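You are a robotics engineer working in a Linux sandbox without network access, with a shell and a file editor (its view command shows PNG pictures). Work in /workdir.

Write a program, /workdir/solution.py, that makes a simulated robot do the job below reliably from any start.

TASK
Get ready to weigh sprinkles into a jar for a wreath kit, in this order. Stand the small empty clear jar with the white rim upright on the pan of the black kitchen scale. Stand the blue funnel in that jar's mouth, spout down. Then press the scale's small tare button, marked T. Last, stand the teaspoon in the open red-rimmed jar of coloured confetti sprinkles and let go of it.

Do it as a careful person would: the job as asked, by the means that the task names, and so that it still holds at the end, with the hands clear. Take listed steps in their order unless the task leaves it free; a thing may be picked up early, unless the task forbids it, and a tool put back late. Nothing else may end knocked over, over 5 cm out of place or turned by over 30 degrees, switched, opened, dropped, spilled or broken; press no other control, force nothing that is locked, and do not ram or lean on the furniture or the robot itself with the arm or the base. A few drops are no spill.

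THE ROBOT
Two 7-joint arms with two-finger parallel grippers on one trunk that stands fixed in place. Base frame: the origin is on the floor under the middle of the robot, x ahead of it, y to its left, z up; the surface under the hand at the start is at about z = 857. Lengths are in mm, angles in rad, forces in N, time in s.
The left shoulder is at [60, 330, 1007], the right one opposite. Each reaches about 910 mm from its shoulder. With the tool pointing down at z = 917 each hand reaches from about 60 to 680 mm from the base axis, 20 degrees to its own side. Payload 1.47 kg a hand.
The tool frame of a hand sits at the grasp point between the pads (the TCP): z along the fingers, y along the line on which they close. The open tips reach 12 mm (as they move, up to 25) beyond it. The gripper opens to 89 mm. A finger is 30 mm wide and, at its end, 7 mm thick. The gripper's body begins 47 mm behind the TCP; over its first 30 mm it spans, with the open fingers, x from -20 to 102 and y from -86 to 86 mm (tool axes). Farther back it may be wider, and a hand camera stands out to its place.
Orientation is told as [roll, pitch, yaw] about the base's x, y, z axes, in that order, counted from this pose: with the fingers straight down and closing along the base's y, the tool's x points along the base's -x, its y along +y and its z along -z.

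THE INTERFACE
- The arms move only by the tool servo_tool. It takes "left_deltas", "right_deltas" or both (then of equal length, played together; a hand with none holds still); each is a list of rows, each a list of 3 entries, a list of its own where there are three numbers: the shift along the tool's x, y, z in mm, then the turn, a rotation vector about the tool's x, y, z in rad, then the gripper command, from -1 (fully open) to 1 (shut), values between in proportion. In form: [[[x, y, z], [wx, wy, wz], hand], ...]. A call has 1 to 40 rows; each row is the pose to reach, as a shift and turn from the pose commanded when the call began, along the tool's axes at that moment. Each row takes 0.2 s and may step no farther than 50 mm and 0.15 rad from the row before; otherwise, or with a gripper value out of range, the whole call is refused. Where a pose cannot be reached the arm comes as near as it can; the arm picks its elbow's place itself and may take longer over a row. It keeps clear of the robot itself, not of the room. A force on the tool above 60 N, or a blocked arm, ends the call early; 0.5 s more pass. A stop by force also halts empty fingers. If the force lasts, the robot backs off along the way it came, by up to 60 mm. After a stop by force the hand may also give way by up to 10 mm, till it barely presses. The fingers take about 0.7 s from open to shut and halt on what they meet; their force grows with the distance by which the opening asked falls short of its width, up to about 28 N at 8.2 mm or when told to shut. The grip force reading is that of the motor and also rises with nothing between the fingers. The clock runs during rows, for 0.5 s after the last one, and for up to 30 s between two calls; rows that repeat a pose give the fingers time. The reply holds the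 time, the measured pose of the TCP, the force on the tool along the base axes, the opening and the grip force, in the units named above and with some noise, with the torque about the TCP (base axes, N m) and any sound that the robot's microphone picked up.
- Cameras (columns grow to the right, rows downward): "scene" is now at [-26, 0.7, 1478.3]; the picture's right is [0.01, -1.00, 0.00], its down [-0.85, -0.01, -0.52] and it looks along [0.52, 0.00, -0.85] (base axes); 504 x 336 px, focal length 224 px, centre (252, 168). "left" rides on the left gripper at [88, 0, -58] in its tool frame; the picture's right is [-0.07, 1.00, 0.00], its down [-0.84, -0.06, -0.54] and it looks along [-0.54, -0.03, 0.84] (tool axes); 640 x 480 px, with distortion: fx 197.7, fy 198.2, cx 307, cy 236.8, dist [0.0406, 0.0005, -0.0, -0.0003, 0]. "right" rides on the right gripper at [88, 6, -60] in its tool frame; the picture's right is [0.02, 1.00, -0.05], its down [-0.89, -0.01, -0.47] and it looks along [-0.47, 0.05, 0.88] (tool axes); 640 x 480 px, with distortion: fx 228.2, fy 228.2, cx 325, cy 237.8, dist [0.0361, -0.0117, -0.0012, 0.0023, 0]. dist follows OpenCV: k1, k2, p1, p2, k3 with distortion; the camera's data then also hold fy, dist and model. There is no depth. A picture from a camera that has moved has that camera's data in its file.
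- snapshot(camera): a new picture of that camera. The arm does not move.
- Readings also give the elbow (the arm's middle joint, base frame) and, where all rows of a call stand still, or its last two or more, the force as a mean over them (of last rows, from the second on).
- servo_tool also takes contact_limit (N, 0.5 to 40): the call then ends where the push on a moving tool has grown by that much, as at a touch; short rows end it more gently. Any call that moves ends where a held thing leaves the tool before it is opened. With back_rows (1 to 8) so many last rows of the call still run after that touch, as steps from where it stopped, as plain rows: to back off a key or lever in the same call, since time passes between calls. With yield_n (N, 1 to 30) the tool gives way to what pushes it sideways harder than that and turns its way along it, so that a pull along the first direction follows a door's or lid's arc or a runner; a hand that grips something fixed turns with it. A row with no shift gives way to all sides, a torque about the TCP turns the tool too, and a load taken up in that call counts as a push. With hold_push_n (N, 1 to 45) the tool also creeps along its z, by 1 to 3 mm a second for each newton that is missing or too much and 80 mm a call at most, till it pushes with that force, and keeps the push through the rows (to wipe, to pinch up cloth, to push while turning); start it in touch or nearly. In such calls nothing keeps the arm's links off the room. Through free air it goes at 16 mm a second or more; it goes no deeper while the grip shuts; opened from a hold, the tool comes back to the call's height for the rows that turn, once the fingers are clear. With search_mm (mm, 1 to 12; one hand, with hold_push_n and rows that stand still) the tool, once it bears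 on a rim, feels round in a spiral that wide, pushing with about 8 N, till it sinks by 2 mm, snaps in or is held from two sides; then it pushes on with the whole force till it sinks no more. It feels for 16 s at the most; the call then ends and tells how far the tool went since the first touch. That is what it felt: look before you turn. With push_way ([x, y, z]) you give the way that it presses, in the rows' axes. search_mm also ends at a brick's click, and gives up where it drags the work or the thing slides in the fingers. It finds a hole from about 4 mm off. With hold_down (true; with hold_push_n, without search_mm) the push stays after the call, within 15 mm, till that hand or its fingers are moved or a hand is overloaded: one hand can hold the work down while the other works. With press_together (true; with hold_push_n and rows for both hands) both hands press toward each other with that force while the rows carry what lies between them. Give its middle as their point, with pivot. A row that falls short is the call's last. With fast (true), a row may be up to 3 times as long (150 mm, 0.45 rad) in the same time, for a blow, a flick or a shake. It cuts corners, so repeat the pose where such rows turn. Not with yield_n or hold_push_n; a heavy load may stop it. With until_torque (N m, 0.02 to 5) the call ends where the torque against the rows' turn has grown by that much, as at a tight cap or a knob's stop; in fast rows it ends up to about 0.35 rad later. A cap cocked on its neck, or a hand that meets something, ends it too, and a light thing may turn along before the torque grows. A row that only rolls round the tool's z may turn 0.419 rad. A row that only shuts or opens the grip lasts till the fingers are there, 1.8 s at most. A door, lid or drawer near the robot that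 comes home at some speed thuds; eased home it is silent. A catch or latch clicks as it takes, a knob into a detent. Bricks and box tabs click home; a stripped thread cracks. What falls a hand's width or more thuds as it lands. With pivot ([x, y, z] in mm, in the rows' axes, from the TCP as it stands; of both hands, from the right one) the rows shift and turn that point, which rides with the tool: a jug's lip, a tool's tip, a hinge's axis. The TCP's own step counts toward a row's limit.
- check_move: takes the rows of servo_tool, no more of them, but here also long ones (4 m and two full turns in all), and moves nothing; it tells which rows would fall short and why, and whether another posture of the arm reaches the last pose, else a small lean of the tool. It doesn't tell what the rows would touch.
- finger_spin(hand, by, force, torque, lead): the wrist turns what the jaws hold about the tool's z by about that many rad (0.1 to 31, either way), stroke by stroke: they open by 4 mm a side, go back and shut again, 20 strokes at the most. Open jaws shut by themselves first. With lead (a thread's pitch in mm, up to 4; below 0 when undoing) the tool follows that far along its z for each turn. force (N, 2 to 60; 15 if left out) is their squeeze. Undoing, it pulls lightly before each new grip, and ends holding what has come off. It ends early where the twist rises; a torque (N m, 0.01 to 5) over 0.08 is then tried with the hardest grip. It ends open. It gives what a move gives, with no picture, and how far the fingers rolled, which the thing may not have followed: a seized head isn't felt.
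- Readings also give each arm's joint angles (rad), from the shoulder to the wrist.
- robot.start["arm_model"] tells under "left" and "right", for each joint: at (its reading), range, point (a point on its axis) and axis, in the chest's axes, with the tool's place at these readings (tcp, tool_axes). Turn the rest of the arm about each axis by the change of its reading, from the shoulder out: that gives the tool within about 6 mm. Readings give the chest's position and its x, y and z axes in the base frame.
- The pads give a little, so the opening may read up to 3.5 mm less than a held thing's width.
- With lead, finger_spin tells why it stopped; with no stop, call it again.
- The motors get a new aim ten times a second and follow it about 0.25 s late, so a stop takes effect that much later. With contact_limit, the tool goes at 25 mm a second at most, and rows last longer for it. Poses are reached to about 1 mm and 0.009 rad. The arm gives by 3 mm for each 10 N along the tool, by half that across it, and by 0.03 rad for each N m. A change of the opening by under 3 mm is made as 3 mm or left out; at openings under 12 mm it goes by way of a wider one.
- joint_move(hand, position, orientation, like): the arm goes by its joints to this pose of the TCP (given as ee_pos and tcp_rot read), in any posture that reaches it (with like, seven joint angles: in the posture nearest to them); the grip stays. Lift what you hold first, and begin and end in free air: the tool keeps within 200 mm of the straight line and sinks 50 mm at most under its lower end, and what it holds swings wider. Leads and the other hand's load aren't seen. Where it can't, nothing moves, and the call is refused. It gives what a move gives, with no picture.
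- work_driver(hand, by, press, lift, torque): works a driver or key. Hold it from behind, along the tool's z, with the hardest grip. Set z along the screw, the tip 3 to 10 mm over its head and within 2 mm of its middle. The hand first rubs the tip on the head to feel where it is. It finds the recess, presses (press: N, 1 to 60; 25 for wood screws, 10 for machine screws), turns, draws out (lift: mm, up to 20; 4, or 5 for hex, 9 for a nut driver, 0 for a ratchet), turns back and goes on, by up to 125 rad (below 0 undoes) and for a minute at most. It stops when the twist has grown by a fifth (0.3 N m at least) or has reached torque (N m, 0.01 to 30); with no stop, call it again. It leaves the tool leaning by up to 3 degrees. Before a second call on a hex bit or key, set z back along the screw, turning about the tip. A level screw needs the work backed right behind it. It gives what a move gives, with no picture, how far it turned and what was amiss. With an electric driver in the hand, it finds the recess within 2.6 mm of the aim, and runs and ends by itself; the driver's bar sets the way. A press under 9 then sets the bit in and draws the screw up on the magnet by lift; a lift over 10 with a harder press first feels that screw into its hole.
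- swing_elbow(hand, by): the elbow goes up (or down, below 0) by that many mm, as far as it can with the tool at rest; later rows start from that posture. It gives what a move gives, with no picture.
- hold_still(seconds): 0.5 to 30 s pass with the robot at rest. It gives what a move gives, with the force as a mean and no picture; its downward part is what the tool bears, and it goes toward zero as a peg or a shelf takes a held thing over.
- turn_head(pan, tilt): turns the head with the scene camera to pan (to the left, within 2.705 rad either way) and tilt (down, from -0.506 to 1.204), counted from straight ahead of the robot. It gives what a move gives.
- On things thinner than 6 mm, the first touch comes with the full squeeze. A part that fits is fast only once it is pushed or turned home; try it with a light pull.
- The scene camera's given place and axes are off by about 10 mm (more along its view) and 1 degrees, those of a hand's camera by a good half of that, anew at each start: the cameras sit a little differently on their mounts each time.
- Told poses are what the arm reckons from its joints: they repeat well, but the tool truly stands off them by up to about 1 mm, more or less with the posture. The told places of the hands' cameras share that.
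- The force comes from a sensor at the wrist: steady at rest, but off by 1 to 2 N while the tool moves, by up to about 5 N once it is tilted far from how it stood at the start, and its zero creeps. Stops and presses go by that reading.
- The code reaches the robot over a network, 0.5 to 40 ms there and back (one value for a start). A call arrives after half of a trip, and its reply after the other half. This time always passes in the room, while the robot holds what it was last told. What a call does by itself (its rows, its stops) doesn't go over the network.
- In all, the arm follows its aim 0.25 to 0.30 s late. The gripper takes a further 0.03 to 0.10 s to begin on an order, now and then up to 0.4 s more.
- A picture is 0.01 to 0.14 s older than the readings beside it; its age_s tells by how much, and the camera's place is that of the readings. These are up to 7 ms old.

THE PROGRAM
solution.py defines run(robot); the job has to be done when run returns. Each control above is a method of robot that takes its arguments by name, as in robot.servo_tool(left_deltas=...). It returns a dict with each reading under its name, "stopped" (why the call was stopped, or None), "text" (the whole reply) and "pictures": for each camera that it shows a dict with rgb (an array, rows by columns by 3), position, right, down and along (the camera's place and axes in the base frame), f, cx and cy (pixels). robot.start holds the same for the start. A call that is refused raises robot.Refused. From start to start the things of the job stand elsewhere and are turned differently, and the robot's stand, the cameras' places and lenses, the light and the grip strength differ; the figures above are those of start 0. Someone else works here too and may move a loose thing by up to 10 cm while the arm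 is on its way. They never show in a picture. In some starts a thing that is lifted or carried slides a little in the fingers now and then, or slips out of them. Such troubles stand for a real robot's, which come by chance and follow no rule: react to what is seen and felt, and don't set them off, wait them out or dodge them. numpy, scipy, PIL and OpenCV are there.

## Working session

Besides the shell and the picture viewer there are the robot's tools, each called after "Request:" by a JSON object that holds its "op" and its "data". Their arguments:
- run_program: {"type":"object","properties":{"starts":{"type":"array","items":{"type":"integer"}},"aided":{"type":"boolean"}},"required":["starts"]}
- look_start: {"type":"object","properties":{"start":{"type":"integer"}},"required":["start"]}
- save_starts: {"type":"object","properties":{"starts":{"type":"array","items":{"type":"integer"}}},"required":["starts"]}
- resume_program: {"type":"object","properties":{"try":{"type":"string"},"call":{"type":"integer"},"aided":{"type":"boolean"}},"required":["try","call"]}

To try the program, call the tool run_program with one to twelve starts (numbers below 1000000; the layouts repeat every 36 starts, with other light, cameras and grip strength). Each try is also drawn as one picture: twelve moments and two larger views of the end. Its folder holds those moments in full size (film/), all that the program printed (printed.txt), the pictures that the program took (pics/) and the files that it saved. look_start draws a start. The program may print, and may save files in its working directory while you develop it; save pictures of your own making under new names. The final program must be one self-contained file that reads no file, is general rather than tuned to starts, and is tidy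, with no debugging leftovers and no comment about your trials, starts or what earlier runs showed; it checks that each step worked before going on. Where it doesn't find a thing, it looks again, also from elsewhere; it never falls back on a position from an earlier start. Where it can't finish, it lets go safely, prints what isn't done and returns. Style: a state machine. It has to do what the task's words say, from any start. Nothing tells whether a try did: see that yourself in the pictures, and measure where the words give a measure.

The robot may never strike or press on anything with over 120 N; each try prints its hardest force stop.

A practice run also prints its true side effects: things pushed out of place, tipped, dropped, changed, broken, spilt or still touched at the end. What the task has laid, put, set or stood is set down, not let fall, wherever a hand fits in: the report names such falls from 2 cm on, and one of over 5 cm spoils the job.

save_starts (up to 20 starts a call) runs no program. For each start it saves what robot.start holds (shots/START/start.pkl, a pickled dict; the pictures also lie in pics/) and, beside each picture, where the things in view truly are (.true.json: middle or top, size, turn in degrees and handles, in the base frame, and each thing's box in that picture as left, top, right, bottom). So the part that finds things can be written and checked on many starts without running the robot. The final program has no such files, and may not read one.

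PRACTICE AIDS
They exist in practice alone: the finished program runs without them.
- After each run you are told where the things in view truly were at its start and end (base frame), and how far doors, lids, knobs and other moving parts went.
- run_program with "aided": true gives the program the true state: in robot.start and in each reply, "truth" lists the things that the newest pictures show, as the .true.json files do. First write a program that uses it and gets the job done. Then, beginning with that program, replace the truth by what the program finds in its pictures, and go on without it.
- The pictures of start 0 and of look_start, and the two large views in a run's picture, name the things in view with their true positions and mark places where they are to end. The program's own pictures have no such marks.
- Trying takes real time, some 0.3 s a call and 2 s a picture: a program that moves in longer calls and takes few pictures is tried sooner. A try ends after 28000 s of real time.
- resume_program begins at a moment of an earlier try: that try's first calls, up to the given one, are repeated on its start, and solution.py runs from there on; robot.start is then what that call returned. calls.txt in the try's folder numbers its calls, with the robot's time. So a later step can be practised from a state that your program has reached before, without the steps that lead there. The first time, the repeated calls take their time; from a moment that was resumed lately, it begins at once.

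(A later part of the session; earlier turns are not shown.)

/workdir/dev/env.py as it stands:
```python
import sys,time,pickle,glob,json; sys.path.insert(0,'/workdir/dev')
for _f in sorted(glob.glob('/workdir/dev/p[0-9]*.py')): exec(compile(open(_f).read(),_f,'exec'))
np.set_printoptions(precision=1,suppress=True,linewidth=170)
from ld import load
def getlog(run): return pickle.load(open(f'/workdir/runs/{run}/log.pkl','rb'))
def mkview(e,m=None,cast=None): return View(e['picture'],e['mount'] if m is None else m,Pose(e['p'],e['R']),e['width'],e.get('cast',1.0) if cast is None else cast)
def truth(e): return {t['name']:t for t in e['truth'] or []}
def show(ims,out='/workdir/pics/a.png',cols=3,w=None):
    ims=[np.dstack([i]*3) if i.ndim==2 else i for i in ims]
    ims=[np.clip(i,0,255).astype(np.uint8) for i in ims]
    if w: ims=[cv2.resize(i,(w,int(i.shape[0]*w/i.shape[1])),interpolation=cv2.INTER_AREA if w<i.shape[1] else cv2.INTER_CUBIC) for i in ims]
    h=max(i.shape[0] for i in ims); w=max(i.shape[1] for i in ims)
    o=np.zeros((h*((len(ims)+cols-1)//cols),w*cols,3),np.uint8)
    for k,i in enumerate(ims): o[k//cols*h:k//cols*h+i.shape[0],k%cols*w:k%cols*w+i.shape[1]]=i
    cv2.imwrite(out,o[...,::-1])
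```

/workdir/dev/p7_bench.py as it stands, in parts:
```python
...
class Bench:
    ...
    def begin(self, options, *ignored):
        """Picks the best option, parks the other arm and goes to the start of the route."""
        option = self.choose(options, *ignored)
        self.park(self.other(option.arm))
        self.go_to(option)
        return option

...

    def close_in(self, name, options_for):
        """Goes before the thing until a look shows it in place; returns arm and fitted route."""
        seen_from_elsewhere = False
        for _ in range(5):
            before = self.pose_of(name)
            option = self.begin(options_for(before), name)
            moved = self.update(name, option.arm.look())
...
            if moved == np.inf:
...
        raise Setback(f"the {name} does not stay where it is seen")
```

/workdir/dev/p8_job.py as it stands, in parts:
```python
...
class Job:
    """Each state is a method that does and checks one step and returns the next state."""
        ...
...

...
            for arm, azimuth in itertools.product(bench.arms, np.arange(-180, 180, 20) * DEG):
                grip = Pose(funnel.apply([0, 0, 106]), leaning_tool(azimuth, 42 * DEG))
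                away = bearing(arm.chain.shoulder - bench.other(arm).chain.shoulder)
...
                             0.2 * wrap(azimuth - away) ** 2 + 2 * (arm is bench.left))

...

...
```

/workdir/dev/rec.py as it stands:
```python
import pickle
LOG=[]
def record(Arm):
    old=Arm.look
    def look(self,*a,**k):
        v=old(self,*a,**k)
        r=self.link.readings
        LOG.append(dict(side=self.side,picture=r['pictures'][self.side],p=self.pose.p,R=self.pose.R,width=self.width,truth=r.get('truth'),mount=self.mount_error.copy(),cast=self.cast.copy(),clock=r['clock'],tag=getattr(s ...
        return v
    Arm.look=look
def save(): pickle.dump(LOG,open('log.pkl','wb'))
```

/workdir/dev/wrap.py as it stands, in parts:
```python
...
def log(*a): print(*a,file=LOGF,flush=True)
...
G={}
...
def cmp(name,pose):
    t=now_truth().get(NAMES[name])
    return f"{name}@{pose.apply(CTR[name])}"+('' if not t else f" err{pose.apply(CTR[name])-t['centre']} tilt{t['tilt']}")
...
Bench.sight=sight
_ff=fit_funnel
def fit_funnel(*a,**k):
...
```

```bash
            moved = self.update(name, option.arm.look())
            if moved < STILL or (moved == np.inf and seen_from_elsewhere):
                after = self.things[name]
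                rotation = after.R @ before.R.T if name == "spoon" else np.eye(3)
                return option.arm, [pose.turned(rotation, before.p).shifted(after.p - before.p)
                                    for pose in option.route]
            if moved == np.inf:
                self.lose(name)
                seen_from_elsewhere = displacement(name, before, self.pose_of(name)) < STILL
        raise Setback(f"the {name} does not stay where it is seen")
E
cat > p8_job.py <<'E'


# ---------------------------------------------------------------- the job

class State(enum.Enum):
    SURVEY = enum.auto()
    TAKE_JAR = enum.auto()
    PLACE_JAR = enum.auto()
    TAKE_FUNNEL = enum.auto()
    HAND_OVER = enum.auto()
    PLACE_FUNNEL = enum.auto()
    TARE = enum.auto()
    TAKE_SPOON = enum.auto()
    PLACE_SPOON = enum.auto()
    REVIEW = enum.auto()
    RECOVER = enum.auto()
    GIVE_UP = enum.auto()
    END = enum.auto()


# The steps in their order: the state that begins each, and its wording.
STEPS = {"jar": (State.TAKE_JAR, "stand the empty jar on the scale"),
         "funnel": (State.TAKE_FUNNEL, "stand the funnel in the jar"),
         "tare": (State.TARE, "press the tare button"),
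         "spoon": (State.TAKE_SPOON, "stand the teaspoon in the sprinkles")}
MOST_SETBACKS = 14
TARE_FORCES = (8, 16, 28, 40)
JAR_SPOT = np.array([-8.0, 28.0, 0.0])  # on the pan, a little away from the button


def lowest_edge(axes):
    """The middle of the lowest edge of the shut finger tips, as an offset from the TCP."""
    side = np.clip(-axes[2, :2] / 0.1, -1, 1)
    return axes @ [15 * side[0], 7 * side[1], 25]


def rim_pinches(funnel, offset=0.0):
    """The two tool poses that pinch the funnel's wall near its highest place, clear of the tab."""
    angle = wrap(bearing(funnel.R.T @ UP) + offset)
    outward = heading(np.copysign(max(abs(angle), 38 * DEG), angle))
    slope = FUNNEL_FLARE - 5 * DEG
    inward = np.cos(slope) * UP - np.sin(slope) * outward
    return [funnel @ Pose(54.5 * outward + 6 * UP, axes_from(inward, side * np.cross(UP, outward)))
            for side in (-1, 1)]


def spoon_routes(foot, grasp):
    """Ways down into the jar of sprinkles, for a spoon that is held like that."""
    return [[spoon_over(foot, azimuth, tilt * DEG, [aside, 0, height]) @ grasp.inverse()
             for tilt, aside, height in ((8, 2, JAR_HEIGHT + 20), (8, 6, 20), (18, 4, 3))]
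            for azimuth in np.arange(0, 360, 20) * DEG]


class Job:
    """Each state is a method that does and checks one step and returns the next state."""

    def __init__(self, robot):
        self.bench = Bench(robot)
        self.surveyed = False
        self.done = set()
        self.presses = 0
        self.setbacks = 0

    def run(self):
        state = State.SURVEY
        while state is not State.END:
            try:
                state = getattr(self, state.name.lower())()
            except Setback as setback:
                print(f"{state.name}: {setback}")
                state = self.after_setback(State.RECOVER)

    def after_setback(self, state):
        self.setbacks += 1
        self.bench.variety = min(0.25 * (self.setbacks - 1), 1.5)
        return state if self.setbacks <= MOST_SETBACKS else State.GIVE_UP

    def next_step(self):
        return next((STEPS[step][0] for step in STEPS if step not in self.done), State.REVIEW)

    # ---- handling

    def holder(self):
        return next((arm for arm in self.bench.arms if arm.load), None)

    @staticmethod
    def feel_way(arm, goal, what):
        if arm.slide(goal, step=5, contact_limit=5):
            raise Setback(f"the {arm.side} hand met something on its way to {what}")

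    def seize(self, arm, name, widths, use):
        """Shuts the fingers and checks that what they hold is as wide as it should be."""
        arm.grip(0.0, rows=5)
        if not widths[0] < arm.width < widths[1]:
            raise Setback(f"the fingers shut to {arm.width:.0f} mm, which is not the {name}")
        arm.load = Load(name, arm.pose.inverse() @ self.bench.things[name], arm.pose, use)
        return use

    def let_go(self, arm):
        name = arm.load.name
        self.bench.things[name] = arm.pose @ arm.load.grasp
        arm.load = None
        return name

    def release(self, arm, opening, retreat):
        self.let_go(arm)
        arm.grip(opening, rows=7)
        arm.move(arm.pose.backed(retreat), step=8)

    def put_back(self, arm):
        """Sets the load down where it was taken, or else right under the hand."""
        with contextlib.suppress(Setback):
            self.bench.begin([Option(arm, [arm.load.taken_at.shifted(35 * UP)])])
        arm.slide(Pose(at_height(arm.pose.p, self.bench.table + 15), arm.pose.R), step=2,
                  contact_limit=3)
        name = arm.load.name
        self.release(arm, arm.width + 25, 60)
        self.bench.lose(name)

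    def clear_hands(self):
        """Notes what has slipped out of the fingers, and takes the empty hands out of the way."""
        for arm in self.bench.arms:
            if arm.load and arm.empty:
                self.bench.lose(self.let_go(arm))
        for arm in sorted(self.bench.arms, key=lambda each: -each.pose.p[2]):
            if not arm.load:
                self.bench.withdraw(arm)

    # ---- checks

    def jar_on_pan(self, view):
        bench = self.bench
        sureness, jar = bench.sight("jar", view, bench.things["scale"].p)
        if sureness >= 1:
            bench.things["jar"] = jar
        return sureness >= 1 and bench.on_pan(jar.p, JAR_RADIUS)

    def funnel_in_jar(self, view):
        things = self.bench.things
        if "jar" not in things or not self.bench.on_pan(things["jar"].p):
            return False
        upright = Pose(things["jar"].p + (FUNNEL_LENGTH + 3) * UP, TOOL_DOWN)
        agreement, funnel = fit_funnel([Outline.around(view, upright)], upright, (12.0, 0.25))
        if (agreement < 0.65 or angle_between(funnel.R[:, 2], -UP) > 32 * DEG
                or level_distance(funnel.p, upright.p) > 40 or abs(funnel.p[2] - upright.p[2]) > 18):
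            return False
        things["funnel"] = funnel
        return True

    def spoon_in_sprinkles(self, view):
        bench = self.bench
        return (bench.update("sprinkles", view) < np.inf
                and handle_stands_out(view, bench.things["sprinkles"].p))

    def see_held_funnel(self, arm):
        view = arm.look()
        funnel = arm.pose @ arm.load.grasp
        agreement, funnel = fit_funnel([Outline.around(view, funnel)], funnel)
        if agreement < 0.65 or arm.empty:
            raise Setback("the funnel is not seen in the hand")
        arm.load.grasp = arm.pose.inverse() @ funnel
        return view

    # ---- states

    def survey(self):
        """Calibrates both hand cameras on the cutting mat and finds the things."""
        bench, views = self.bench, {}
        for arm in (bench.right, bench.left):
            side, views[arm] = np.sign(arm.chain.shoulder[1]), []
            for x, y, azimuth, lean, distance in (
                    (590, side * 150, -15, 28, 330), (560, 75, -80, 10, 300),
                    (580, 75, -25, 50, 290), (560, 75, 60, 5, 300),
                    (340, side * 20, -45, 15, 330), (330, side * 320, 0, 0, 360)):
                target = np.array([x, y + 40 * bench.variety * bench.dice.normal(), bench.table])
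                pose = viewpoint(target, side * azimuth * DEG, lean * DEG, distance)
                bench.begin([Option(arm, [pose])])
                views[arm].append(arm.look())
        errors, level = calibrate([views[arm][:4] for arm in bench.arms], bench.table)
        bench.table = level - MAT_THICKNESS
        for arm, error in zip(bench.arms, errors):
            arm.mount_error, arm.cast = error, colour_cast(views[arm][:4], level)
        views = [view.corrected(arm.mount_error, arm.cast) for arm in views for view in views[arm]]
        for name in ("scale", "jar", "funnel", "sprinkles", "spoon"):
            sightings = [(*bench.sight(name, view), view.camera.p) for view in views]
            ranked = [(sureness - level_distance(pose.p, camera) / 1000, pose)
                      for sureness, pose, camera in sightings if sureness >= 1]
            if ranked:
                bench.things[name] = max(ranked, key=lambda entry: entry[0])[1]
        self.surveyed = True
        return self.next_step()

    def take_jar(self):
        bench = self.bench
        spot = bench.pose_of("scale").apply(JAR_SPOT)

        def options(jar):
            found = []
            for arm, lean, skew in itertools.product(bench.arms, (15, 24, 32, 40, 48, 56),
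                                                     (-60, -30, 0, 30, 60)):
                grip, put = (Pose(foot + 34 * UP, leaning_tool(
                    bearing(foot - arm.chain.shoulder) + angle * DEG, lean * DEG))
                    for foot, angle in ((jar.p, skew), (spot, 0)))
                route = [grip.backed(95), grip, grip.shifted(40 * UP), put.shifted(22 * UP), put]
                penalty = (abs(skew) / 100 + abs(lean - 32) / 30 + bench.cramped(grip, 80, "jar")
                           + level_distance(arm.pose.p, jar.p) / 1000)
                found.append(Option(arm, route, penalty, 80))
            return found

        arm, route = bench.close_in("jar", options)
        self.feel_way(arm, route[1], "the jar")
        return self.seize(arm, "jar", (44, 56), State.PLACE_JAR)

    def place_jar(self):
        bench, arm = self.bench, self.holder()
        spot, foot = bench.pose_of("scale").apply(JAR_SPOT), (arm.pose @ arm.load.grasp).p
        height = max(foot[2], bench.carry_height(foot, spot, 60))
        lifted = arm.pose.shifted((height - foot[2]) * UP)
        options = []
        for skew in range(-60, 61, 20):
            yaw = bearing(spot - arm.chain.shoulder) + skew * DEG - bearing(lifted.R[:, 2])
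            put = arm.pose.turned(turn(yaw * UP), foot).shifted(spot - foot)
            route = [arm.pose, lifted, put.shifted((height - spot[2]) * UP), put]
            options.append(Option(arm, route, abs(skew) / 100))
        _, lifted, hover, put = bench.choose(options, from_here=True).route
        arm.move(lifted, step=12)
        arm.move(hover, step=20)
        if STILL < bench.update("scale", arm.look()) < np.inf:
            raise Setback("the scale is not where it was")
        if not arm.slide(put.shifted(-12 * UP), step=2, contact_limit=3) or arm.empty:
            raise Setback("the jar did not come to rest on the pan")
        self.release(arm, 80, 100)
        if not self.jar_on_pan(arm.look()):
            raise Setback("the jar is not seen standing on the pan")
        self.done.add("jar")
        return self.next_step()

    def take_funnel(self):
        """Takes the funnel by its spout if it stands mouth down, by its rim if it lies."""
        bench = self.bench

        def stands(funnel):
            return angle_between(funnel.R[:, 2], UP) < 45 * DEG

        def by_spout(funnel):
            for arm, azimuth in itertools.product(bench.arms, np.arange(-180, 180, 20) * DEG):
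                grip = Pose(funnel.apply([0, 0, 106]), leaning_tool(azimuth, 42 * DEG))
                away = bearing(arm.chain.shoulder - bench.other(arm).chain.shoulder)
                yield Option(arm, [grip.backed(80), grip, grip.shifted(50 * UP)],
                             0.2 * wrap(azimuth - away) ** 2 + 2 * (arm is bench.left))

        def by_rim(funnel):
            for arm, offset in itertools.product(bench.arms, (-50, -25, 0, 25, 50)):
                for pinch in rim_pinches(funnel, offset * DEG):
                    yield Option(arm, [pinch.backed(70), pinch, pinch.shifted(60 * UP)],
                                 abs(offset) / 25, 45)

        arm, route = bench.close_in(
            "funnel", lambda funnel: list(by_spout(funnel) if stands(funnel) else by_rim(funnel)))
        arm.opening = min(arm.opening, 55)
        self.feel_way(arm, route[1], "the funnel")
        if stands(bench.things["funnel"]):
            return self.seize(arm, "funnel", (9, 24), State.HAND_OVER)
        return self.seize(arm, "funnel", (2.5, 16), State.PLACE_FUNNEL)

    def hand_over(self):
        """One hand offers the funnel mouth first, and the other takes it by the rim."""
        bench, giver = self.bench, self.holder()
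        taker, grasp = bench.other(giver), giver.load.grasp
        away = bearing(giver.chain.shoulder - taker.chain.shoulder)
        middle = (giver.pose @ grasp).apply(FUNNEL_MIDDLE)
        offers, takes = [], []
        for x, y, skew in itertools.product((330, 390), (120, 190, 260, 330), (-20, 0, 20)):
            spot = np.array([x, 0, 0]) + y * heading(away)
            spot[2] = max(bench.table + 110, bench.carry_height(middle, spot, 90) + 70)
            axes = leaning_tool(away + skew * DEG, -56 * DEG)
            offer = Pose(spot - axes @ grasp.apply(FUNNEL_MIDDLE), axes)
            lifted = giver.pose.shifted((spot[2] - middle[2]) * UP)
            offers.append(Option(giver, [giver.pose, lifted, offer, offer.backed(70)],
                                 level_distance(spot, middle) / 500 + spot[2] / 50, 50))
            pinch = max(rim_pinches(offer @ grasp), key=lambda pose: pose.R[0, 0])
            takes.append(Option(taker, [pinch.backed(70), pinch], opening=45))
        costs = bench.rate(offers, from_here=True) + bench.rate(takes)
        if not np.isfinite(costs).any():
            raise Setback("there is no room to hand the funnel over")
        offer, take = offers[np.argmin(costs)], takes[np.argmin(costs)]
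        giver.move(offer.route[1], step=12)
        giver.move(offer.route[2], step=20, turn_step=0.09)
        bench.go_to(take)
        funnel = giver.pose @ grasp
        outlines = [Outline.around(arm.look(), funnel) for arm in (giver, taker)]
        agreement, funnel = fit_funnel(outlines, funnel)
        if agreement < 0.6 or giver.empty:
            raise Setback("the funnel is not seen in the hand that offers it")
        funnel = bench.things["funnel"] = with_tab(outlines[0], funnel)
        giver.load.grasp = giver.pose.inverse() @ funnel
        pinch = max(rim_pinches(funnel), key=lambda pose: pose.R[:, 0] @ taker.pose.R[:, 0])
        taker.move(pinch.backed(45))
        self.feel_way(taker, pinch, "the funnel's rim")
        state = self.seize(taker, "funnel", (2.5, 16), State.PLACE_FUNNEL)
        self.release(giver, 50, 70)
        bench.park(giver)
        return state

    def place_funnel(self):
        bench, arm = self.bench, self.holder()

        def upright(tip_height):
            funnel = arm.pose @ arm.load.grasp
            tip = funnel.apply(FUNNEL_TIP)
            return arm.pose.turned(swing(funnel.R[:, 2], -UP), tip).shifted(
                bench.things["jar"].p + tip_height * UP - tip)

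        self.see_held_funnel(arm)
        foot, middle = bench.things["jar"].p, arm.load.grasp.apply(FUNNEL_MIDDLE)
        spot = arm.pose.apply(middle)
        lifted = arm.pose.shifted(max(0, bench.carry_height(spot, spot, 100) + 95 - spot[2]) * UP)
        options = []
        for skew in range(-105, 106, 15):
            hover = upright(JAR_HEIGHT + 22)
            yaw = bearing(foot - arm.chain.shoulder) + skew * DEG - bearing(hover.R[:, 2])
            hover = hover.turned(turn(yaw * UP), foot)
            righted = hover.shifted(at_height(lifted.apply(middle) - hover.apply(middle), 0))
            options.append(Option(arm, [arm.pose, lifted, righted, hover, hover.shifted(-80 * UP)],
                                  abs(skew) / 100, 30))
        for pose in bench.choose(options, "jar", from_here=True).route[1:4]:
            arm.move(pose, step=20, turn_step=0.09)
        for _ in range(5):
            if not self.jar_on_pan(self.see_held_funnel(arm)):
                raise Setback("the jar is not seen on the pan under the funnel")
            tip = (arm.pose @ arm.load.grasp).apply(FUNNEL_TIP)
            if level_distance(tip, bench.things["jar"].p) < 4:
                break
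            arm.move(upright(JAR_HEIGHT + 22), step=8, turn_step=0.04)
        if arm.slide(upright(JAR_HEIGHT - 18), step=3, contact_limit=3):
            raise Setback("the spout met the jar's rim")
        self.see_held_funnel(arm)
        arm.move(upright(JAR_HEIGHT - 22), step=3)
        arm.slide(upright(-4), step=2, contact_limit=3)
        self.see_held_funnel(arm)
        if (arm.pose @ arm.load.grasp).apply(FUNNEL_TIP)[2] > foot[2] + 16:
            raise Setback("the spout did not go down into the jar")
        self.release(arm, 30, 70)
        if not self.funnel_in_jar(arm.look()):
            raise Setback("the funnel is not seen standing in the jar")
        self.done.add("funnel")
        return self.next_step()

    def tare(self):
        """Presses the button with shut fingers, leaning clear of the funnel."""
        bench = self.bench

        def options(scale):
            button, found = scale.apply(BUTTON), []
            inward = bearing(scale.apply(JAR_SPOT) - button)
            for arm, skew, lean, roll in itertools.product(
                    bench.arms, range(-90, 91, 30), (8, 16, 25), (0, 90, 180, 270)):
                axes = leaning_tool(inward + skew * DEG, lean * DEG) @ turn(roll * DEG * UP)
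                press = Pose(button - lowest_edge(axes), axes)
                headroom = min(press.apply(Chain.HAND[:, :3])[:, 2] - Chain.HAND[:, 3]) - button[2]
                found.append(Option(arm, [press.shifted(60 * UP), press],
                                    lean / 20 + max(0, 45 - headroom) / 10, 0.0))
            return found

        arm, (hover, press) = bench.close_in("scale", options)
        force = TARE_FORCES[min(self.presses, len(TARE_FORCES) - 1)]
        arm.move(press.shifted(9 * UP), step=12)
        self.presses += 1
        if not arm.slide(press.shifted(-(9 + 0.3 * force) * UP), step=1, contact_limit=force):
            raise Setback("the fingers did not meet the button")
        if "click" in bench.link.readings["text"]:
            self.done.add("tare")
        arm.move(hover, step=12)
        if "tare" in self.done and display_reads_zero(arm.look(), bench.things["scale"]):
            return self.next_step()
        return State.REVIEW

    def take_spoon(self):
        """Takes the handle with the fingers leaning towards the bowl, just over the table."""
        bench = self.bench
        foot = bench.pose_of("sprinkles").p

        def options(spoon):
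            found = []
            for arm, (lean, roll) in itertools.product(
                    bench.arms, ((38, 0), (28, 0), (18, 0), (7, 0), (18, 180), (7, 180))):
                axes = leaning_tool(bearing(spoon.R[:, 0]), lean * DEG) @ turn(roll * DEG * UP)
                grip = Pose(spoon.apply([-32, 0, 0]) - lowest_edge(axes), axes)
                later = [Option(arm, route, opening=35)
                         for route in spoon_routes(foot, grip.inverse() @ spoon)[::2]]
                penalty = ((38 - lean) / 12 + bench.cramped(grip, 28, "spoon")
                           + bench.rate(later, "sprinkles", "spoon").min())
                found.append(Option(arm, [grip.shifted(80 * UP), grip], penalty, 40))
            return found

        arm, (_, grip) = bench.close_in("spoon", options)
        arm.opening = 28
        arm.move(grip.shifted(14 * UP), step=12)
        if not arm.slide(grip.shifted(-8 * UP), step=1, contact_limit=3):
            raise Setback("the fingers did not find the table beside the spoon")
        arm.move(arm.pose.shifted(1.5 * UP))
        return self.seize(arm, "spoon", (3, 14), State.PLACE_SPOON)

    def place_spoon(self):
        bench, arm = self.bench, self.holder()
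        arm.move(arm.pose.shifted(max(0, bench.table + 195 - arm.pose.p[2]) * UP), step=15)
        _, (hover, inside, down) = bench.close_in("sprinkles", lambda jar: [
            Option(arm, route, opening=35) for route in spoon_routes(jar.p, arm.load.grasp)])
        arm.move(hover)
        if arm.slide(inside, step=3, contact_limit=3):
            raise Setback("the spoon met the jar's rim")
        arm.slide(down.shifted(-5 * UP), step=1.5, contact_limit=3)
        self.release(arm, 35, 60)
        self.done.add("spoon")
        return State.REVIEW

    def review(self):
        """Looks from several sides at what has been set up, and notes which steps hold."""
        bench, holding, zero = self.bench, set(), None
        pan = bench.pose_of("scale").apply(PAN)
        for sideways in (0, 60 * DEG, -60 * DEG):
            view = bench.look_down(pan, 380, sideways)
            if self.jar_on_pan(view):
                holding.add("jar")
            if self.funnel_in_jar(view):
                holding |= {"jar", "funnel"}
            reading = display_reads_zero(view, bench.things["scale"])
            zero = zero if zero or reading is None else reading
            if "funnel" in holding and (zero or not self.presses):
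                break
        if "funnel" in holding and self.presses and (zero or (zero is None and "tare" in self.done)):
            holding.add("tare")
        if self.presses:
            mouth = bench.pose_of("sprinkles").p + JAR_HEIGHT * UP
            if any(self.spoon_in_sprinkles(bench.look_down(mouth, 310, sideways))
                   for sideways in (0, 60 * DEG, -60 * DEG)[:3 if "spoon" in self.done else 1]):
                holding.add("spoon")
        undone, self.done = self.done - holding, holding
        for name in undone & bench.things.keys():
            bench.lose(name)
        if holding == STEPS.keys():
            for arm in bench.arms:
                bench.park(arm)
            return State.END
        return self.after_setback(self.next_step())

    def recover(self):
        """Goes on with what is still held, or puts it back and looks at how things stand."""
        self.clear_hands()
        arm = self.holder()
        if arm and arm.load.retries:
            arm.load.retries -= 1
            return arm.load.use
        if arm:
            self.put_back(arm)
        return State.REVIEW if self.surveyed else State.SURVEY

    def give_up(self):
        with contextlib.suppress(Setback):
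            self.clear_hands()
        if self.holder():
            with contextlib.suppress(Setback):
                self.put_back(self.holder())
        for step, (_, wording) in STEPS.items():
            if step not in self.done:
                print(f"Not done: {wording}.")
        return State.END


def run(robot):
    Job(robot).run()
E
python3 - <<'E'
def sub(f,a,b,n=1):
    s=open(f).read(); assert s.count(a)==n,(f,a,s.count(a)); open(f,'w').write(s.replace(a,b))
sub('p1_base.py',"import enum\n","import contextlib\nimport enum\n")
sub('p1_base.py',"DEG = np.pi / 180\n","DEG = np.pi / 180\nSTILL = 10.0  # a thing that is seen within so many mm of its place has not been moved\n")
sub('p5_find.py','''SPOON = Pattern(spoon_probes(), sheen, 0.25, 2.0, 90)
''','''SPOON = Pattern(spoon_probes(), sheen, 0.25, 2.0, 90)
HANDLE = Pattern(spoon_probes()[:12], sheen, 0.25, 2.0)


def spoon_over(foot, azimuth, tilt, tip):
    """A spoon, bowl down and tilted, with its tip at a place in a jar's turned axes."""
    facing = turn(azimuth * UP)
    axes = facing @ turn([0, 90 * DEG - tilt, 0])
    return Pose(foot + facing @ tip - axes @ SPOON_TIP, axes)


def handle_score(view, foot):
    image = HANDLE.image(view, view.camera.p[2] - foot[2] - 90, 0.7)
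    return max(HANDLE.score(view, shade, spoon_over(foot, azimuth * DEG, tilt * DEG, [18, aside, 2]))
               for shade in (image, -image) for azimuth in range(0, 360, 4)
               for tilt in (28, 33, 38) for aside in (-5, 0, 5))


def handle_stands_out(view, foot):
    """Whether a spoon's handle leans out of the jar at that foot."""
    return handle_score(view, foot) > 0.55
''')
sub('p1_base.py','''bowl at +x
''','''bowl at +x
SPOON_TIP = np.array([70.0, 0.0, 7.0])
''')
sub('p5_find.py','''    """Whether the display holds a single hollow digit before its unit; None if it is hidden."""''','''    """Whether the display is down to a single digit; None if it is hidden or in a glare."""''')
sub('p5_find.py','''    if view.sample(view.unhidden(), points).min() < 255 or (ink > 0.3).mean() > 0.45:
''','''    frame = view.sample(grey(view.rgb), scale.apply(edge_probes(DISPLAY, DISPLAY_HALF, 4, (3, 9))))
    if (view.sample(view.unhidden(), points).min() < 255 or (ink > 0.3).mean() > 0.45
            or frame[:, 1].max() > 0.8 * np.median(shade)):
''')
sub('p6_funnel.py','''    """Pose of a funnel that stands or lies on the table at an allowed place, or None."""''','''    """Agreement and pose of a funnel that stands or lies on the table at an allowed place."""''')
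sub('p6_funnel.py','''            return with_tab(outline, pose)
    return None''','''            return agreement, with_tab(outline, pose)
    return 0.0, None''')
E
cat > fake.py <<'E'
# kinematic stand-in for the robot with perfect perception: checks the planners over many layouts
import os
os.environ['OMP_NUM_THREADS']=os.environ['OPENBLAS_NUM_THREADS']='1'
exec(open('/workdir/dev/env.py').read())
import multiprocessing, io, contextlib
cv2.setNumThreads(1)
START=load(0)[0]
class Fake:
    class Refused(Exception): pass
    def __init__(s):
        s.start=dict(START); s.r=dict(START)
        chest=Pose(np.array(START["chest position"]), np.array(START["chest axes"]).T)
        s.ch={h:Chain(START['arm_model'][h],chest) for h in('left','right')}
    def put(s,h,q):
        p,R,_,_=s.ch[h].forward(q[None]); s.r[h+'_ee_pos']=p[0]; s.r[h+'_joint angles']=q
        s.r[h+'_tcp_rot']=Rotation.from_matrix(R[0]@TOOL_DOWN).as_euler('xyz'); s.r['stopped']=None; s.r['text']='click'
    def hold_still(s,**k): return s.r
    def joint_move(s,hand,position,orientation,like):
        q,ok=s.ch[hand].solve([Pose(np.array(position),Rotation.from_euler('xyz',orientation).as_matrix()@TOOL_DOWN)],[like])
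        if not ok[0]: raise s.Refused('unreachable')
        s.put(hand,q[0]); return s.r
W={}
def slide(self,goal,step=30,turn_step=.1,contact_limit=None):
    f=self.link.robot; a=self.pose; q=self.posture[None]
    touch=contact_limit and step<=2
    if touch: goal=goal.shifted(8*UP)
    for t in np.linspace(0,1,7)[1:]:
        q,ok=self.chain.solve([between(a,goal,t)],q,8)
        b=W['job'].bench; o=b.other(self); c,r=o.chain.spheres(o.posture[None],o.width)
        held=[x.load.name for x in b.arms if x.load]
        g=Room(b.table,b.posts(),c[0],r).clearance(*self.chain.spheres(q,self.width))[0]
        if g<W['gap'][0]: W['gap']=(round(g),W['state'])
    f.put(self.side,q[0]); self.link.readings.update(f.r)
    return 'touch' if touch else None
Arm.slide=slide
def grip(self,opening,rows=1):
    self.opening=opening; w=opening
    if opening==0 and rows==5: w={'take_jar':50,'take_funnel':12,'hand_over':7,'take_spoon':8}[W['state']]
    self.link.robot.r[self.side+'_grip_width']=self.link.readings[self.side+'_grip_width']=w
Arm.grip=grip
Arm.look=lambda s:None
Bench.update=lambda s,n,v:0.0
Job.jar_on_pan=Job.funnel_in_jar=lambda s,v:True
Job.spoon_in_sprinkles=lambda s,v:'spoon' in s.done
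Job.see_held_funnel=Job.see_held_spoon=Job.see_held_jar=lambda s,a:None
Outline.around=classmethod(lambda c,v,p:None)
def fit_funnel(o,g,*a): return 1.0,g
def with_tab(o,p): return p
def display_reads_zero(v,s): return True
def survey(self):
    self.bench.things=dict(W['things']); self.surveyed=True
    for a in self.bench.arms: self.bench.park(a)
    return self.next_step()
Job.survey=survey
_rate=Bench.rate
def rate(self,o,*a,**k):
    c=_rate(self,o,*a,**k); W['cost'][W['state']]=round(float(c.min()),1); return c
Bench.rate=rate
def layout(seed,lying=False):
    g=np.random.default_rng(seed); T=857.; U=g.uniform
    def P(x,y,z,yaw=None): return Pose(np.array([x,y,T+z]),turn((U(0,6.283) if yaw is None else yaw)*UP))
    while 1:
        t=dict(scale=P(U(515,655),U(-235,-50),20),jar=P(U(470,740),U(-40,380),2),funnel=P(U(215,420),U(-490,-90),0),spoon=P(U(225,410),U(-130,260),0),sprinkles=P(U(220,470),U(0,480),0))
        if lying:
            ax=np.cos(22*DEG)*heading(U(0,6.283))-np.sin(22*DEG)*UP
            t['funnel']=Pose(at_height(t['funnel'].p,T+55),axes_from(ax,-UP)@turn(U(0.7,5.5)*UP))
        R=dict(scale=115,jar=35,funnel=70,spoon=60,sprinkles=35)
        if all(level_distance(t[a].p,t[b].p)>R[a]+R[b] for a,b in itertools.combinations(R,2)): return t
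def trial(seed):
    W.update(things=layout(seed,'lying' in sys.argv),gap=(99,''),cost={},state='survey'); job=W['job']=Job(Fake()); state=State.SURVEY; t0=time.time()
    try:
        while state is not State.END:
            W['state']=state.name.lower(); state=getattr(job,W['state'])()
        res='ok'
    except Setback as e: res=f"FAIL {W['state']} {e}"
    if res!='ok' or W['gap'][0]<3 or max(W['cost'].values())>8 or 'all' in sys.argv:
        print(seed,res,W['gap'],{k:v for k,v in W['cost'].items() if v>5},' '.join(f"{k[:3]}{p.p[:2].astype(int)}{bearing(p.R[:,2 if k=='funnel' and 'lying' in sys.argv else 0])/DEG:.0f}" for k,p in W['things'].items()),'%.0fs'%(time.time()-t0),flush=True)
    return res=='ok'
if __name__=='__main__':
    with multiprocessing.Pool(os.cpu_count()) as pool: r=pool.map(trial,range(int(sys.argv[1]),int(sys.argv[2])),1)
    print(sum(r),'of',len(r))
E
nproc; cd /workdir && time python3 dev/fake.py 0 8 all
```

```text
2
1 ok (5, 'take_jar') {} sca[586 -59]52 jar[726  90]152 fun[ 384 -326]-162 spo[230 163]-166 spr[302 378]109 4s
0 ok (7, 'take_jar') {} sca[ 604 -185]15 jar[474 301]-31 fun[ 339 -198]-164 spo[397 188]1 spr[434  16]-97 4s
2 ok (5, 'take_jar') {} sca[ 551 -179]-67 jar[494 212]-98 fun[ 253 -467]99 spo[346  89]54 spr[328 321]152 4s
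3 ok (5, 'take_jar') {} sca[ 526 -191]-72 jar[627   0]156 fun[ 313 -426]-96 spo[246  22]-174 spr[327 281]-94 4s
4 ok (5, 'take_jar') {} sca[ 647 -140]-9 jar[491 215]136 fun[ 379 -420]-46 spo[325 221]172 spr[327 378]-6 4s
5 ok (5, 'take_jar') {} sca[ 614 -234]-179 jar[587  45]117 fun[ 380 -363]54 spo[354  44]-72 spr[278 153]-72 4s
6 ok (5, 'take_jar') {} sca[ 590 -171]133 jar[571 374]-132 fun[ 353 -358]-115 spo[ 247 -109]-54 spr[222 469]-62 4s
7 ok (0, 'place_spoon') {} sca[602 -69]-81 jar[530  86]-46 fun[ 216 -161]-73 spo[311 -11]100 spr[283 213]-178 4s
8 of 8
real	0m15.834s
user	0m30.525s
sys	0m0.212s
```

```bash
cd /workdir/dev && cat > ed.py <<'E'
def sub(f,a,b,n=1):
    f='/workdir/dev/'+f; s=open(f).read(); assert s.count(a)==n,(f,a,s.count(a)); open(f,'w').write(s.replace(a,b))
E
python3 - <<'E'
from ed import sub
sub('p7_bench.py',"def close_in(self, name, options_for):","def close_in(self, name, options_for, *ignored):")
sub('p7_bench.py',"self.begin(options_for(before), name)","self.begin(list(options_for(before)), *ignored)")
sub('p8_job.py','bench.close_in("jar", options)','bench.close_in("jar", options, "jar")')
sub('p8_job.py','''"funnel", lambda funnel: list(by_spout(funnel) if stands(funnel) else by_rim(funnel)))''','''"funnel", lambda funnel: by_spout(funnel) if stands(funnel) else by_rim(funnel), "funnel")''')
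sub('wrap.py','''_ff=fit_funnel''','''_jp=Job.jar_on_pan
def jp(self,v):
    r=_jp(self,v); log(f"     jar_on_pan {r} sure {G['score']:.2f}",cmp('jar',self.bench.things['jar']) if 'jar' in self.bench.things else ''); return r
Job.jar_on_pan=jp
_hs=handle_score
def handle_score(*a):
    r=_hs(*a); log(f"     handle {r:.2f}"); return r
_dz=display_reads_zero
def display_reads_zero(*a):
    r=_dz(*a); log(f"     zero {r}"); return r
_sw=Arm.swing_to
def sw(self,*a):
    try: return _sw(self,*a)
    except Refusal as e: log('   REFUSED',self.side,self.posture,a[1],e); raise
Arm.swing_to=sw
_ff=fit_funnel''')
E
cd /workdir; (python3 dev/fake.py 8 208 > /tmp/fake.txt 2>&1 &)
```

```text
(no output)
```

Request:
{"op": "run_program", "data": {"starts": [1,2,3,4,5,6], "aided": true}}

```text
start 1: the program ran to its end; ended at 300 s after 180 calls; force stops 0; side effects: none; picture: runs/008_start1/film.png
truly, at the start (base frame, mm): empty kit jar middle [702.0, 231.0, 895.0], turned 94.0 degrees; kitchen scale pan top [534.0, -205.0, 883.0], turned 87.0 degrees; funnel middle [359.0, -476.0, 926.0], turned -105.0 degrees; kitchen scale tare button middle [641.0, -156.0, 884.0], slid to -0.0 (shut 0.0, open 2.0); teaspoon middle [279.0, -62.0, 870.0], turned -71.0 degrees; confetti sprinkles jar middle [407.0, 182.0, 893.0], turned -82.0 degrees; kitchen scale middle [552.0, -206.0, 874.0], turned 87.0 degrees
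truly, at the end (base frame, mm): empty kit jar middle [524.0, -212.0, 913.0], turned 55.0 degrees; kitchen scale pan top [534.0, -205.0, 883.0], turned 87.0 degrees; funnel middle [530.0, -222.0, 950.0], turned -68.0 degrees; kitchen scale tare button middle [641.0, -156.0, 884.0], slid to -0.0 (shut 0.0, open 2.0); teaspoon middle [394.0, 193.0, 928.0], turned -41.0 degrees; confetti sprinkles jar middle [412.0, 177.0, 893.0], turned -82.0 degrees; red hat mesh square middle [591.0, -472.0, 890.0], its own corners [[460.0, -425.0, 926.0], [459.0, -506.0, 942.0], [721.0, -515.0, 944.0], [722.0, -428.0, 927.0]], 54% lying open; mesh square middle [620.0, -649.0, 890.0], its own corners [[487.0, -611.0, 926.0], [491.0, -692.0, 942.0], [753.0, -683.0, 944.0], [748.0, -596.0, 927.0]], 54% lying open; scroll wheel middle [664.0, 487.0, 887.0], turned to 0.0 degrees (shut 0.0, open 360.0); right mouse button middle [668.0, 502.0, 889.0], slid to -0.0 (shut 0.0, open 1.0); left mouse button middle [669.0, 473.0, 889.0], slid to -0.0 (shut 0.0, open 1.0); blue tub lid middle [640.0, 746.0, 922.0], turned -86.0 degrees; computer mouse middle [697.0, 489.0, 884.0], turned -88.0 degrees
truly, parts that move: kitchen scale tare button slides from 0 (shut) to 2 (open) mm: -0 at the start, -0 to 1.3 on the way, -0 at the end; scroll wheel turns from 0 (shut) to 360 (open) degrees: 0 at the start, 0 to 0 on the way, 0 at the end; right mouse button slides from 0 (shut) to 1 (open) mm: -0 at the start, -0 to -0 on the way, -0 at the end; left mouse button slides from 0 (shut) to 1 (open) mm: -0 at the start, -0 to -0 on the way, -0 at the end; wire clip jaw turns from 0 (shut) to 30 (open) degrees: -0 at the start, -0 to -0 on the way, -0 at the end; wire clip jaw turns from 0 (shut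) to 30 (open) degrees: -0 at the start, -0 to -0 on the way, -0 at the end; wire clip jaw turns from 0 (shut) to 30 (open) degrees: -0 at the start, -0 to -0 on the way, -0 at the end; pliers handle turns from 0 (shut) to 17 (open) degrees: -0 at the start, -0 to -0 on the way, -0 at the end

start 2: the program ran to its end; ended at 274 s after 159 calls; force stops 0; side effects: none; picture: runs/008_start2/film.png
truly, at the start (base frame, mm): empty kit jar middle [648.0, 120.0, 894.0], turned -90.0 degrees; kitchen scale pan top [598.0, -230.0, 882.0], turned -105.0 degrees; funnel middle [408.0, -381.0, 925.0], turned 84.0 degrees; kitchen scale tare button middle [483.0, -257.0, 883.0], slid to -0.0 (shut 0.0, open 2.0); teaspoon middle [341.0, 34.0, 869.0], turned -62.0 degrees; confetti sprinkles jar middle [434.0, 228.0, 892.0], turned -51.0 degrees; kitchen scale middle [581.0, -225.0, 873.0], turned -105.0 degrees
truly, at the end (base frame, mm): empty kit jar middle [611.0, -225.0, 912.0], turned -117.0 degrees; kitchen scale pan top [598.0, -230.0, 882.0], turned -105.0 degrees; funnel middle [600.0, -224.0, 949.0], turned 177.0 degrees; kitchen scale tare button middle [483.0, -257.0, 883.0], slid to -0.0 (shut 0.0, open 2.0); teaspoon middle [421.0, 250.0, 927.0], turned -61.0 degrees; confetti sprinkles jar middle [433.0, 229.0, 892.0], turned -51.0 degrees; red hat mesh square middle [599.0, -475.0, 889.0], its own corners [[470.0, -422.0, 925.0], [466.0, -503.0, 940.0], [727.0, -524.0, 943.0], [732.0, -437.0, 926.0]], 54% lying open; mesh square middle [620.0, -654.0, 889.0], its own corners [[488.0, -610.0, 925.0], [489.0, -690.0, 940.0], [751.0, -694.0, 943.0], [750.0, -606.0, 926.0]], 54% lying open
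truly, parts that move: kitchen scale tare button slides from 0 (shut) to 2 (open) mm: -0 at the start, -0 to 1.9 on the way, -0 at the end; wire clip jaw turns from 0 (shut) to 30 (open) degrees: -0 at the start, -0 to -0 on the way, -0 at the end; left mouse button slides from 0 (shut) to 1 (open) mm: -0 at the start, -0 to -0 on the way, -0 at the end; right mouse button slides from 0 (shut) to 1 (open) mm: -0 at the start, -0 to -0 on the way, -0 at the end; wire clip jaw turns from 0 (shut) to 30 (open) degrees: -0 at the start, -0 to -0 on the way, -0 at the end; wire clip jaw turns from 0 (shut) to 30 (open) degrees: -0 at the start, -0 to -0 on the way, -0 at the end; scroll wheel turns from 0 (shut) to 360 (open) degrees: 0 at the start, 0 to 0 on the way, 0 at the end

start 3: the program ran to its end; ended at 668 s after 388 calls; force stops 0; side effects: none; picture: runs/008_start3/film.png
truly, at the start (base frame, mm): empty kit jar middle [645.0, 249.0, 893.0], turned 20.0 degrees; kitchen scale pan top [581.0, -96.0, 881.0], turned 33.0 degrees; funnel middle [378.0, -165.0, 923.0], turned -109.0 degrees; kitchen scale tare button middle [684.0, -154.0, 882.0], slid to -0.0 (shut 0.0, open 2.0); teaspoon middle [363.0, 230.0, 868.0], turned 76.0 degrees; confetti sprinkles jar middle [282.0, 280.0, 891.0], turned 84.0 degrees; kitchen scale middle [591.0, -112.0, 872.0], turned 33.0 degrees
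truly, at the end (base frame, mm): empty kit jar middle [572.0, -92.0, 911.0], turned -12.0 degrees; kitchen scale pan top [581.0, -96.0, 881.0], turned 33.0 degrees; funnel middle [580.0, -93.0, 947.0], turned -11.0 degrees; teaspoon middle [363.0, 230.0, 868.0], turned 76.0 degrees; confetti sprinkles jar middle [282.0, 280.0, 891.0], turned 84.0 degrees; red hat mesh square middle [612.0, -376.0, 888.0], its own corners [[474.0, -378.0, 924.0], [501.0, -455.0, 939.0], [750.0, -371.0, 941.0], [720.0, -288.0, 925.0]], 55% lying open; mesh square middle [669.0, -537.0, 888.0], its own corners [[535.0, -507.0, 924.0], [542.0, -585.0, 939.0], [803.0, -565.0, 941.0], [795.0, -478.0, 925.0]], 54% lying open; left mouse button middle [671.0, 587.0, 887.0], slid to -0.0 (shut 0.0, open 1.0); right mouse button middle [669.0, 615.0, 887.0], slid to -0.0 (shut 0.0, open 1.0)
truly, parts that move: kitchen scale tare button slides from 0 (shut) to 2 (open) mm: -0 at the start, -0 to 1.5 on the way, -0 at the end; scroll wheel turns from 0 (shut) to 360 (open) degrees: 0 at the start, 0 to 0 on the way, 0 at the end; left mouse button slides from 0 (shut) to 1 (open) mm: -0 at the start, -0 to -0 on the way, -0 at the end; right mouse button slides from 0 (shut) to 1 (open) mm: -0 at the start, -0 to -0 on the way, -0 at the end; wire clip jaw turns from 0 (shut) to 30 (open) degrees: -0 at the start, -0 to -0 on the way, -0 at the end; wire clip jaw turns from 0 (shut) to 30 (open) degrees: -0 at the start, -0 to -0 on the way, -0 at the end; wire clip jaw turns from 0 (shut) to 30 (open) degrees: -0 at the start, -0 to -0 on the way, -0 at the end; wire clip jaw turns from 0 (shut) to 30 (open) degrees: -0 at the start, -0 to -0 on the way, -0 at the end
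TAKE_SPOON: the fingers shut to 0 mm, which is not the spoon
TAKE_SPOON: the fingers shut to 0 mm, which is not the spoon
TAKE_SPOON: the fingers shut to 0 mm, which is not the spoon
TAKE_SPOON: the fingers shut to 0 mm, which is not the spoon
TAKE_SPOON: the fingers shut to 0 mm, which is not the spoon
TAKE_SPOON: the spoon does not stay where it is seen
TAKE_SPOON: the spoon does not stay where it is seen
Not done: stand the teaspoon in the sprinkles.

start 4: the program ran to its end; ended at 655 s after 400 calls; force stops 0; side effects: none; picture: runs/008_start4/film.png
truly, at the start (base frame, mm): empty kit jar middle [493.0, 116.0, 886.0], turned 156.0 degrees; kitchen scale pan top [556.0, -41.0, 874.0], turned -7.0 degrees; funnel middle [342.0, -263.0, 917.0], turned 109.0 degrees; kitchen scale tare button middle [597.0, -152.0, 875.0], slid to -0.0 (shut 0.0, open 2.0); teaspoon middle [244.0, 217.0, 861.0], turned 95.0 degrees; confetti sprinkles jar middle [308.0, 411.0, 884.0], turned -144.0 degrees; kitchen scale middle [554.0, -59.0, 865.0], turned -7.0 degrees; red hat mesh square middle [634.0, -319.0, 881.0], its own corners [[498.0, -296.0, 917.0], [511.0, -376.0, 932.0], [771.0, -338.0, 935.0], [756.0, -252.0, 918.0]], 54% lying open
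truly, at the end (base frame, mm): empty kit jar middle [549.0, -32.0, 904.0], turned -178.0 degrees; kitchen scale pan top [556.0, -41.0, 874.0], turned -7.0 degrees; funnel middle [548.0, -21.0, 941.0], turned 104.0 degrees; teaspoon middle [244.0, 217.0, 861.0], turned 95.0 degrees; confetti sprinkles jar middle [308.0, 411.0, 884.0], turned -144.0 degrees; left mouse button middle [541.0, 625.0, 880.0], slid to -0.0 (shut 0.0, open 1.0); right mouse button middle [535.0, 653.0, 880.0], slid to -0.0 (shut 0.0, open 1.0); computer mouse middle [566.0, 645.0, 875.0], turned -77.0 degrees; wooden dowel middle [601.0, 698.0, 872.0], turned 161.0 degrees; red hat mesh square middle [634.0, -328.0, 881.0], its own corners [[496.0, -321.0, 917.0], [518.0, -398.0, 933.0], [772.0, -332.0, 935.0], [748.0, -248.0, 918.0]], 55% lying open; mesh square middle [695.0, -488.0, 881.0], its own corners [[557.0, -475.0, 917.0], [576.0, -553.0, 932.0], [832.0, -497.0, 935.0], [812.0, -412.0, 918.0]], 54% lying open
truly, parts that move: kitchen scale tare button slides from 0 (shut) to 2 (open) mm: -0 at the start, -0 to 0.8 on the way, -0 at the end; left mouse button slides from 0 (shut) to 1 (open) mm: -0 at the start, -0 to -0 on the way, -0 at the end; scroll wheel turns from 0 (shut) to 360 (open) degrees: 0 at the start, 0 to 0 on the way, 0 at the end; right mouse button slides from 0 (shut) to 1 (open) mm: -0 at the start, -0 to -0 on the way, -0 at the end; wire clip jaw turns from 0 (shut) to 30 (open) degrees: -0 at the start, -0 to -0 on the way, -0 at the end; wire clip jaw turns from 0 (shut) to 30 (open) degrees: -0 at the start, -0 to -0 on the way, -0 at the end; wire clip jaw turns from 0 (shut) to 30 (open) degrees: -0 at the start, -0 to -0 on the way, -0 at the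 end; wire clip jaw turns from 0 (shut) to 30 (open) degrees: -0 at the start, -0 to -0 on the way, -0 at the end
HAND_OVER: the right hand fell short of its goal (stopped in row 7 (right hand): the held thing left the tool; the commanded pose is now the measured one)
TAKE_SPOON: the fingers shut to 0 mm, which is not the spoon
TAKE_SPOON: the spoon does not stay where it is seen
TAKE_SPOON: the spoon does not stay where it is seen
TAKE_SPOON: the spoon does not stay where it is seen
TAKE_SPOON: the spoon does not stay where it is seen
TAKE_SPOON: the spoon does not stay where it is seen
TAKE_SPOON: the spoon does not stay where it is seen
Not done: stand the teaspoon in the sprinkles.

start 5: the program ran to its end; ended at 588 s after 365 calls; force stops 0; side effects: none; picture: runs/008_start5/film.png
truly, at the start (base frame, mm): empty kit jar middle [545.0, 239.0, 898.0], turned 125.0 degrees; kitchen scale pan top [529.0, -192.0, 886.0], turned 12.0 degrees; funnel middle [242.0, -399.0, 928.0], turned 175.0 degrees; kitchen scale tare button middle [605.0, -282.0, 887.0], slid to -0.0 (shut 0.0, open 2.0); teaspoon middle [236.0, 18.0, 873.0], turned 72.0 degrees; confetti sprinkles jar middle [277.0, 138.0, 896.0], turned -74.0 degrees; kitchen scale middle [533.0, -209.0, 877.0], turned 12.0 degrees
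truly, at the end (base frame, mm): empty kit jar middle [520.0, -186.0, 916.0], turned 88.0 degrees; kitchen scale pan top [529.0, -192.0, 886.0], turned 12.0 degrees; funnel middle [529.0, -183.0, 952.0], turned 17.0 degrees; teaspoon middle [236.0, 18.0, 873.0], turned 72.0 degrees; confetti sprinkles jar middle [277.0, 138.0, 896.0], turned -74.0 degrees; red hat mesh square middle [564.0, -462.0, 893.0], its own corners [[428.0, -435.0, 929.0], [439.0, -515.0, 944.0], [700.0, -485.0, 946.0], [688.0, -399.0, 930.0]], 55% lying open; scroll wheel middle [610.0, 505.0, 889.0], turned to 0.0 degrees (shut 0.0, open 360.0); right mouse button middle [614.0, 520.0, 892.0], slid to -0.0 (shut 0.0, open 1.0); left mouse button middle [616.0, 492.0, 892.0], slid to -0.0 (shut 0.0, open 1.0); mesh square middle [604.0, -632.0, 893.0], its own corners [[469.0, -599.0, 929.0], [476.0, -679.0, 944.0], [738.0, -662.0, 946.0], [730.0, -575.0, 930.0]], 54% lying open; computer mouse middle [643.0, 508.0, 886.0], turned -86.0 degrees; wire clip middle [660.0, 438.0, 873.0], turned 71.0 degrees; wire clip jaw middle [660.0, 416.0, 878.0], turned to -0.0 degrees (shut 0.0, open 30.0); wire clip middle [668.0, 417.0, 880.0], turned -104.0 degrees; wire clip jaw middle [669.0, 439.0, 873.0], turned to -0.0 degrees (shut 0.0, open 30.0); wooden dowel middle [686.0, 554.0, 884.0], turned 153.0 degrees
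truly, parts that move: kitchen scale tare button slides from 0 (shut) to 2 (open) mm: -0 at the start, -0 to 1.5 on the way, -0 at the end; scroll wheel turns from 0 (shut) to 360 (open) degrees: 0 at the start, 0 to 0 on the way, 0 at the end; right mouse button slides from 0 (shut) to 1 (open) mm: -0 at the start, -0 to -0 on the way, -0 at the end; left mouse button slides from 0 (shut) to 1 (open) mm: -0 at the start, -0 to -0 on the way, -0 at the end; wire clip jaw turns from 0 (shut) to 30 (open) degrees: -0 at the start, -0 to -0 on the way, -0 at the end; pliers handle turns from 0 (shut) to 17 (open) degrees: -0 at the start, -0 to -0 on the way, -0 at the end; wire clip jaw turns from 0 (shut) to 30 (open) degrees: -0 at the start, -0 to -0 on the way, -0 at the end; wire clip jaw turns from 0 (shut) to 30 (open) degrees: -0 at the start, -0 to -0 on the way, -0 at the end
TAKE_SPOON: the spoon does not stay where it is seen
TAKE_SPOON: the spoon does not stay where it is seen
TAKE_SPOON: the spoon does not stay where it is seen
TAKE_SPOON: the spoon does not stay where it is seen
TAKE_SPOON: the spoon does not stay where it is seen
TAKE_SPOON: the spoon does not stay where it is seen
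TAKE_SPOON: the fingers shut to 0 mm, which is not the spoon
Not done: stand the teaspoon in the sprinkles.

start 6: the program ran to its end; ended at 277 s after 164 calls; force stops 0; side effects: none; picture: runs/008_start6/film.png
truly, at the start (base frame, mm): empty kit jar middle [626.0, 211.0, 891.0], turned 100.0 degrees; kitchen scale pan top [590.0, -184.0, 879.0], turned -95.0 degrees; funnel middle [307.0, -225.0, 922.0], turned -54.0 degrees; kitchen scale tare button middle [481.0, -231.0, 880.0], slid to -0.0 (shut 0.0, open 2.0); teaspoon middle [300.0, -64.0, 866.0], turned 166.0 degrees; confetti sprinkles jar middle [312.0, 209.0, 889.0], turned 90.0 degrees; kitchen scale middle [572.0, -183.0, 870.0], turned -95.0 degrees
truly, at the end (base frame, mm): empty kit jar middle [600.0, -175.0, 909.0], turned 69.0 degrees; kitchen scale pan top [590.0, -184.0, 879.0], turned -95.0 degrees; funnel middle [607.0, -184.0, 946.0], turned -67.0 degrees; kitchen scale tare button middle [481.0, -231.0, 880.0], slid to -0.0 (shut 0.0, open 2.0); teaspoon middle [298.0, 232.0, 925.0], turned -57.0 degrees; confetti sprinkles jar middle [311.0, 211.0, 889.0], turned 90.0 degrees; scroll wheel middle [634.0, 540.0, 882.0], turned to 0.0 degrees (shut 0.0, open 360.0); red hat mesh square middle [627.0, -422.0, 886.0], its own corners [[494.0, -384.0, 922.0], [498.0, -465.0, 937.0], [760.0, -456.0, 940.0], [756.0, -369.0, 923.0]], 54% lying open; left mouse button middle [640.0, 526.0, 885.0], slid to -0.0 (shut 0.0, open 1.0); right mouse button middle [637.0, 555.0, 885.0], slid to -0.0 (shut 0.0, open 1.0); mesh square middle [669.0, -597.0, 886.0], its own corners [[533.0, -568.0, 922.0], [543.0, -648.0, 937.0], [804.0, -622.0, 940.0], [793.0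, -535.0, 923.0]], 54% lying open; computer mouse middle [667.0, 544.0, 879.0], turned -84.0 degrees; blue tub lid middle [592.0, 796.0, 917.0], turned -82.0 degrees; wire clip jaw middle [687.0, 452.0, 871.0], turned to -0.0 degrees (shut 0.0, open 30.0); wire clip middle [687.0, 475.0, 867.0], turned 73.0 degrees
truly, parts that move: kitchen scale tare button slides from 0 (shut) to 2 (open) mm: -0 at the start, -0 to 1.6 on the way, -0 at the end; scroll wheel turns from 0 (shut) to 360 (open) degrees: 0 at the start, 0 to 0 on the way, 0 at the end; right mouse button slides from 0 (shut) to 1 (open) mm: -0 at the start, -0 to -0 on the way, -0 at the end; left mouse button slides from 0 (shut) to 1 (open) mm: -0 at the start, -0 to -0 on the way, -0 at the end; wire clip jaw turns from 0 (shut) to 30 (open) degrees: -0 at the start, -0 to -0 on the way, -0 at the end; wire clip jaw turns from 0 (shut) to 30 (open) degrees: -0 at the start, -0 to -0 on the way, -0 at the end; wire clip jaw turns from 0 (shut) to 30 (open) degrees: -0 at the start, -0 to -0 on the way, -0 at the end
```

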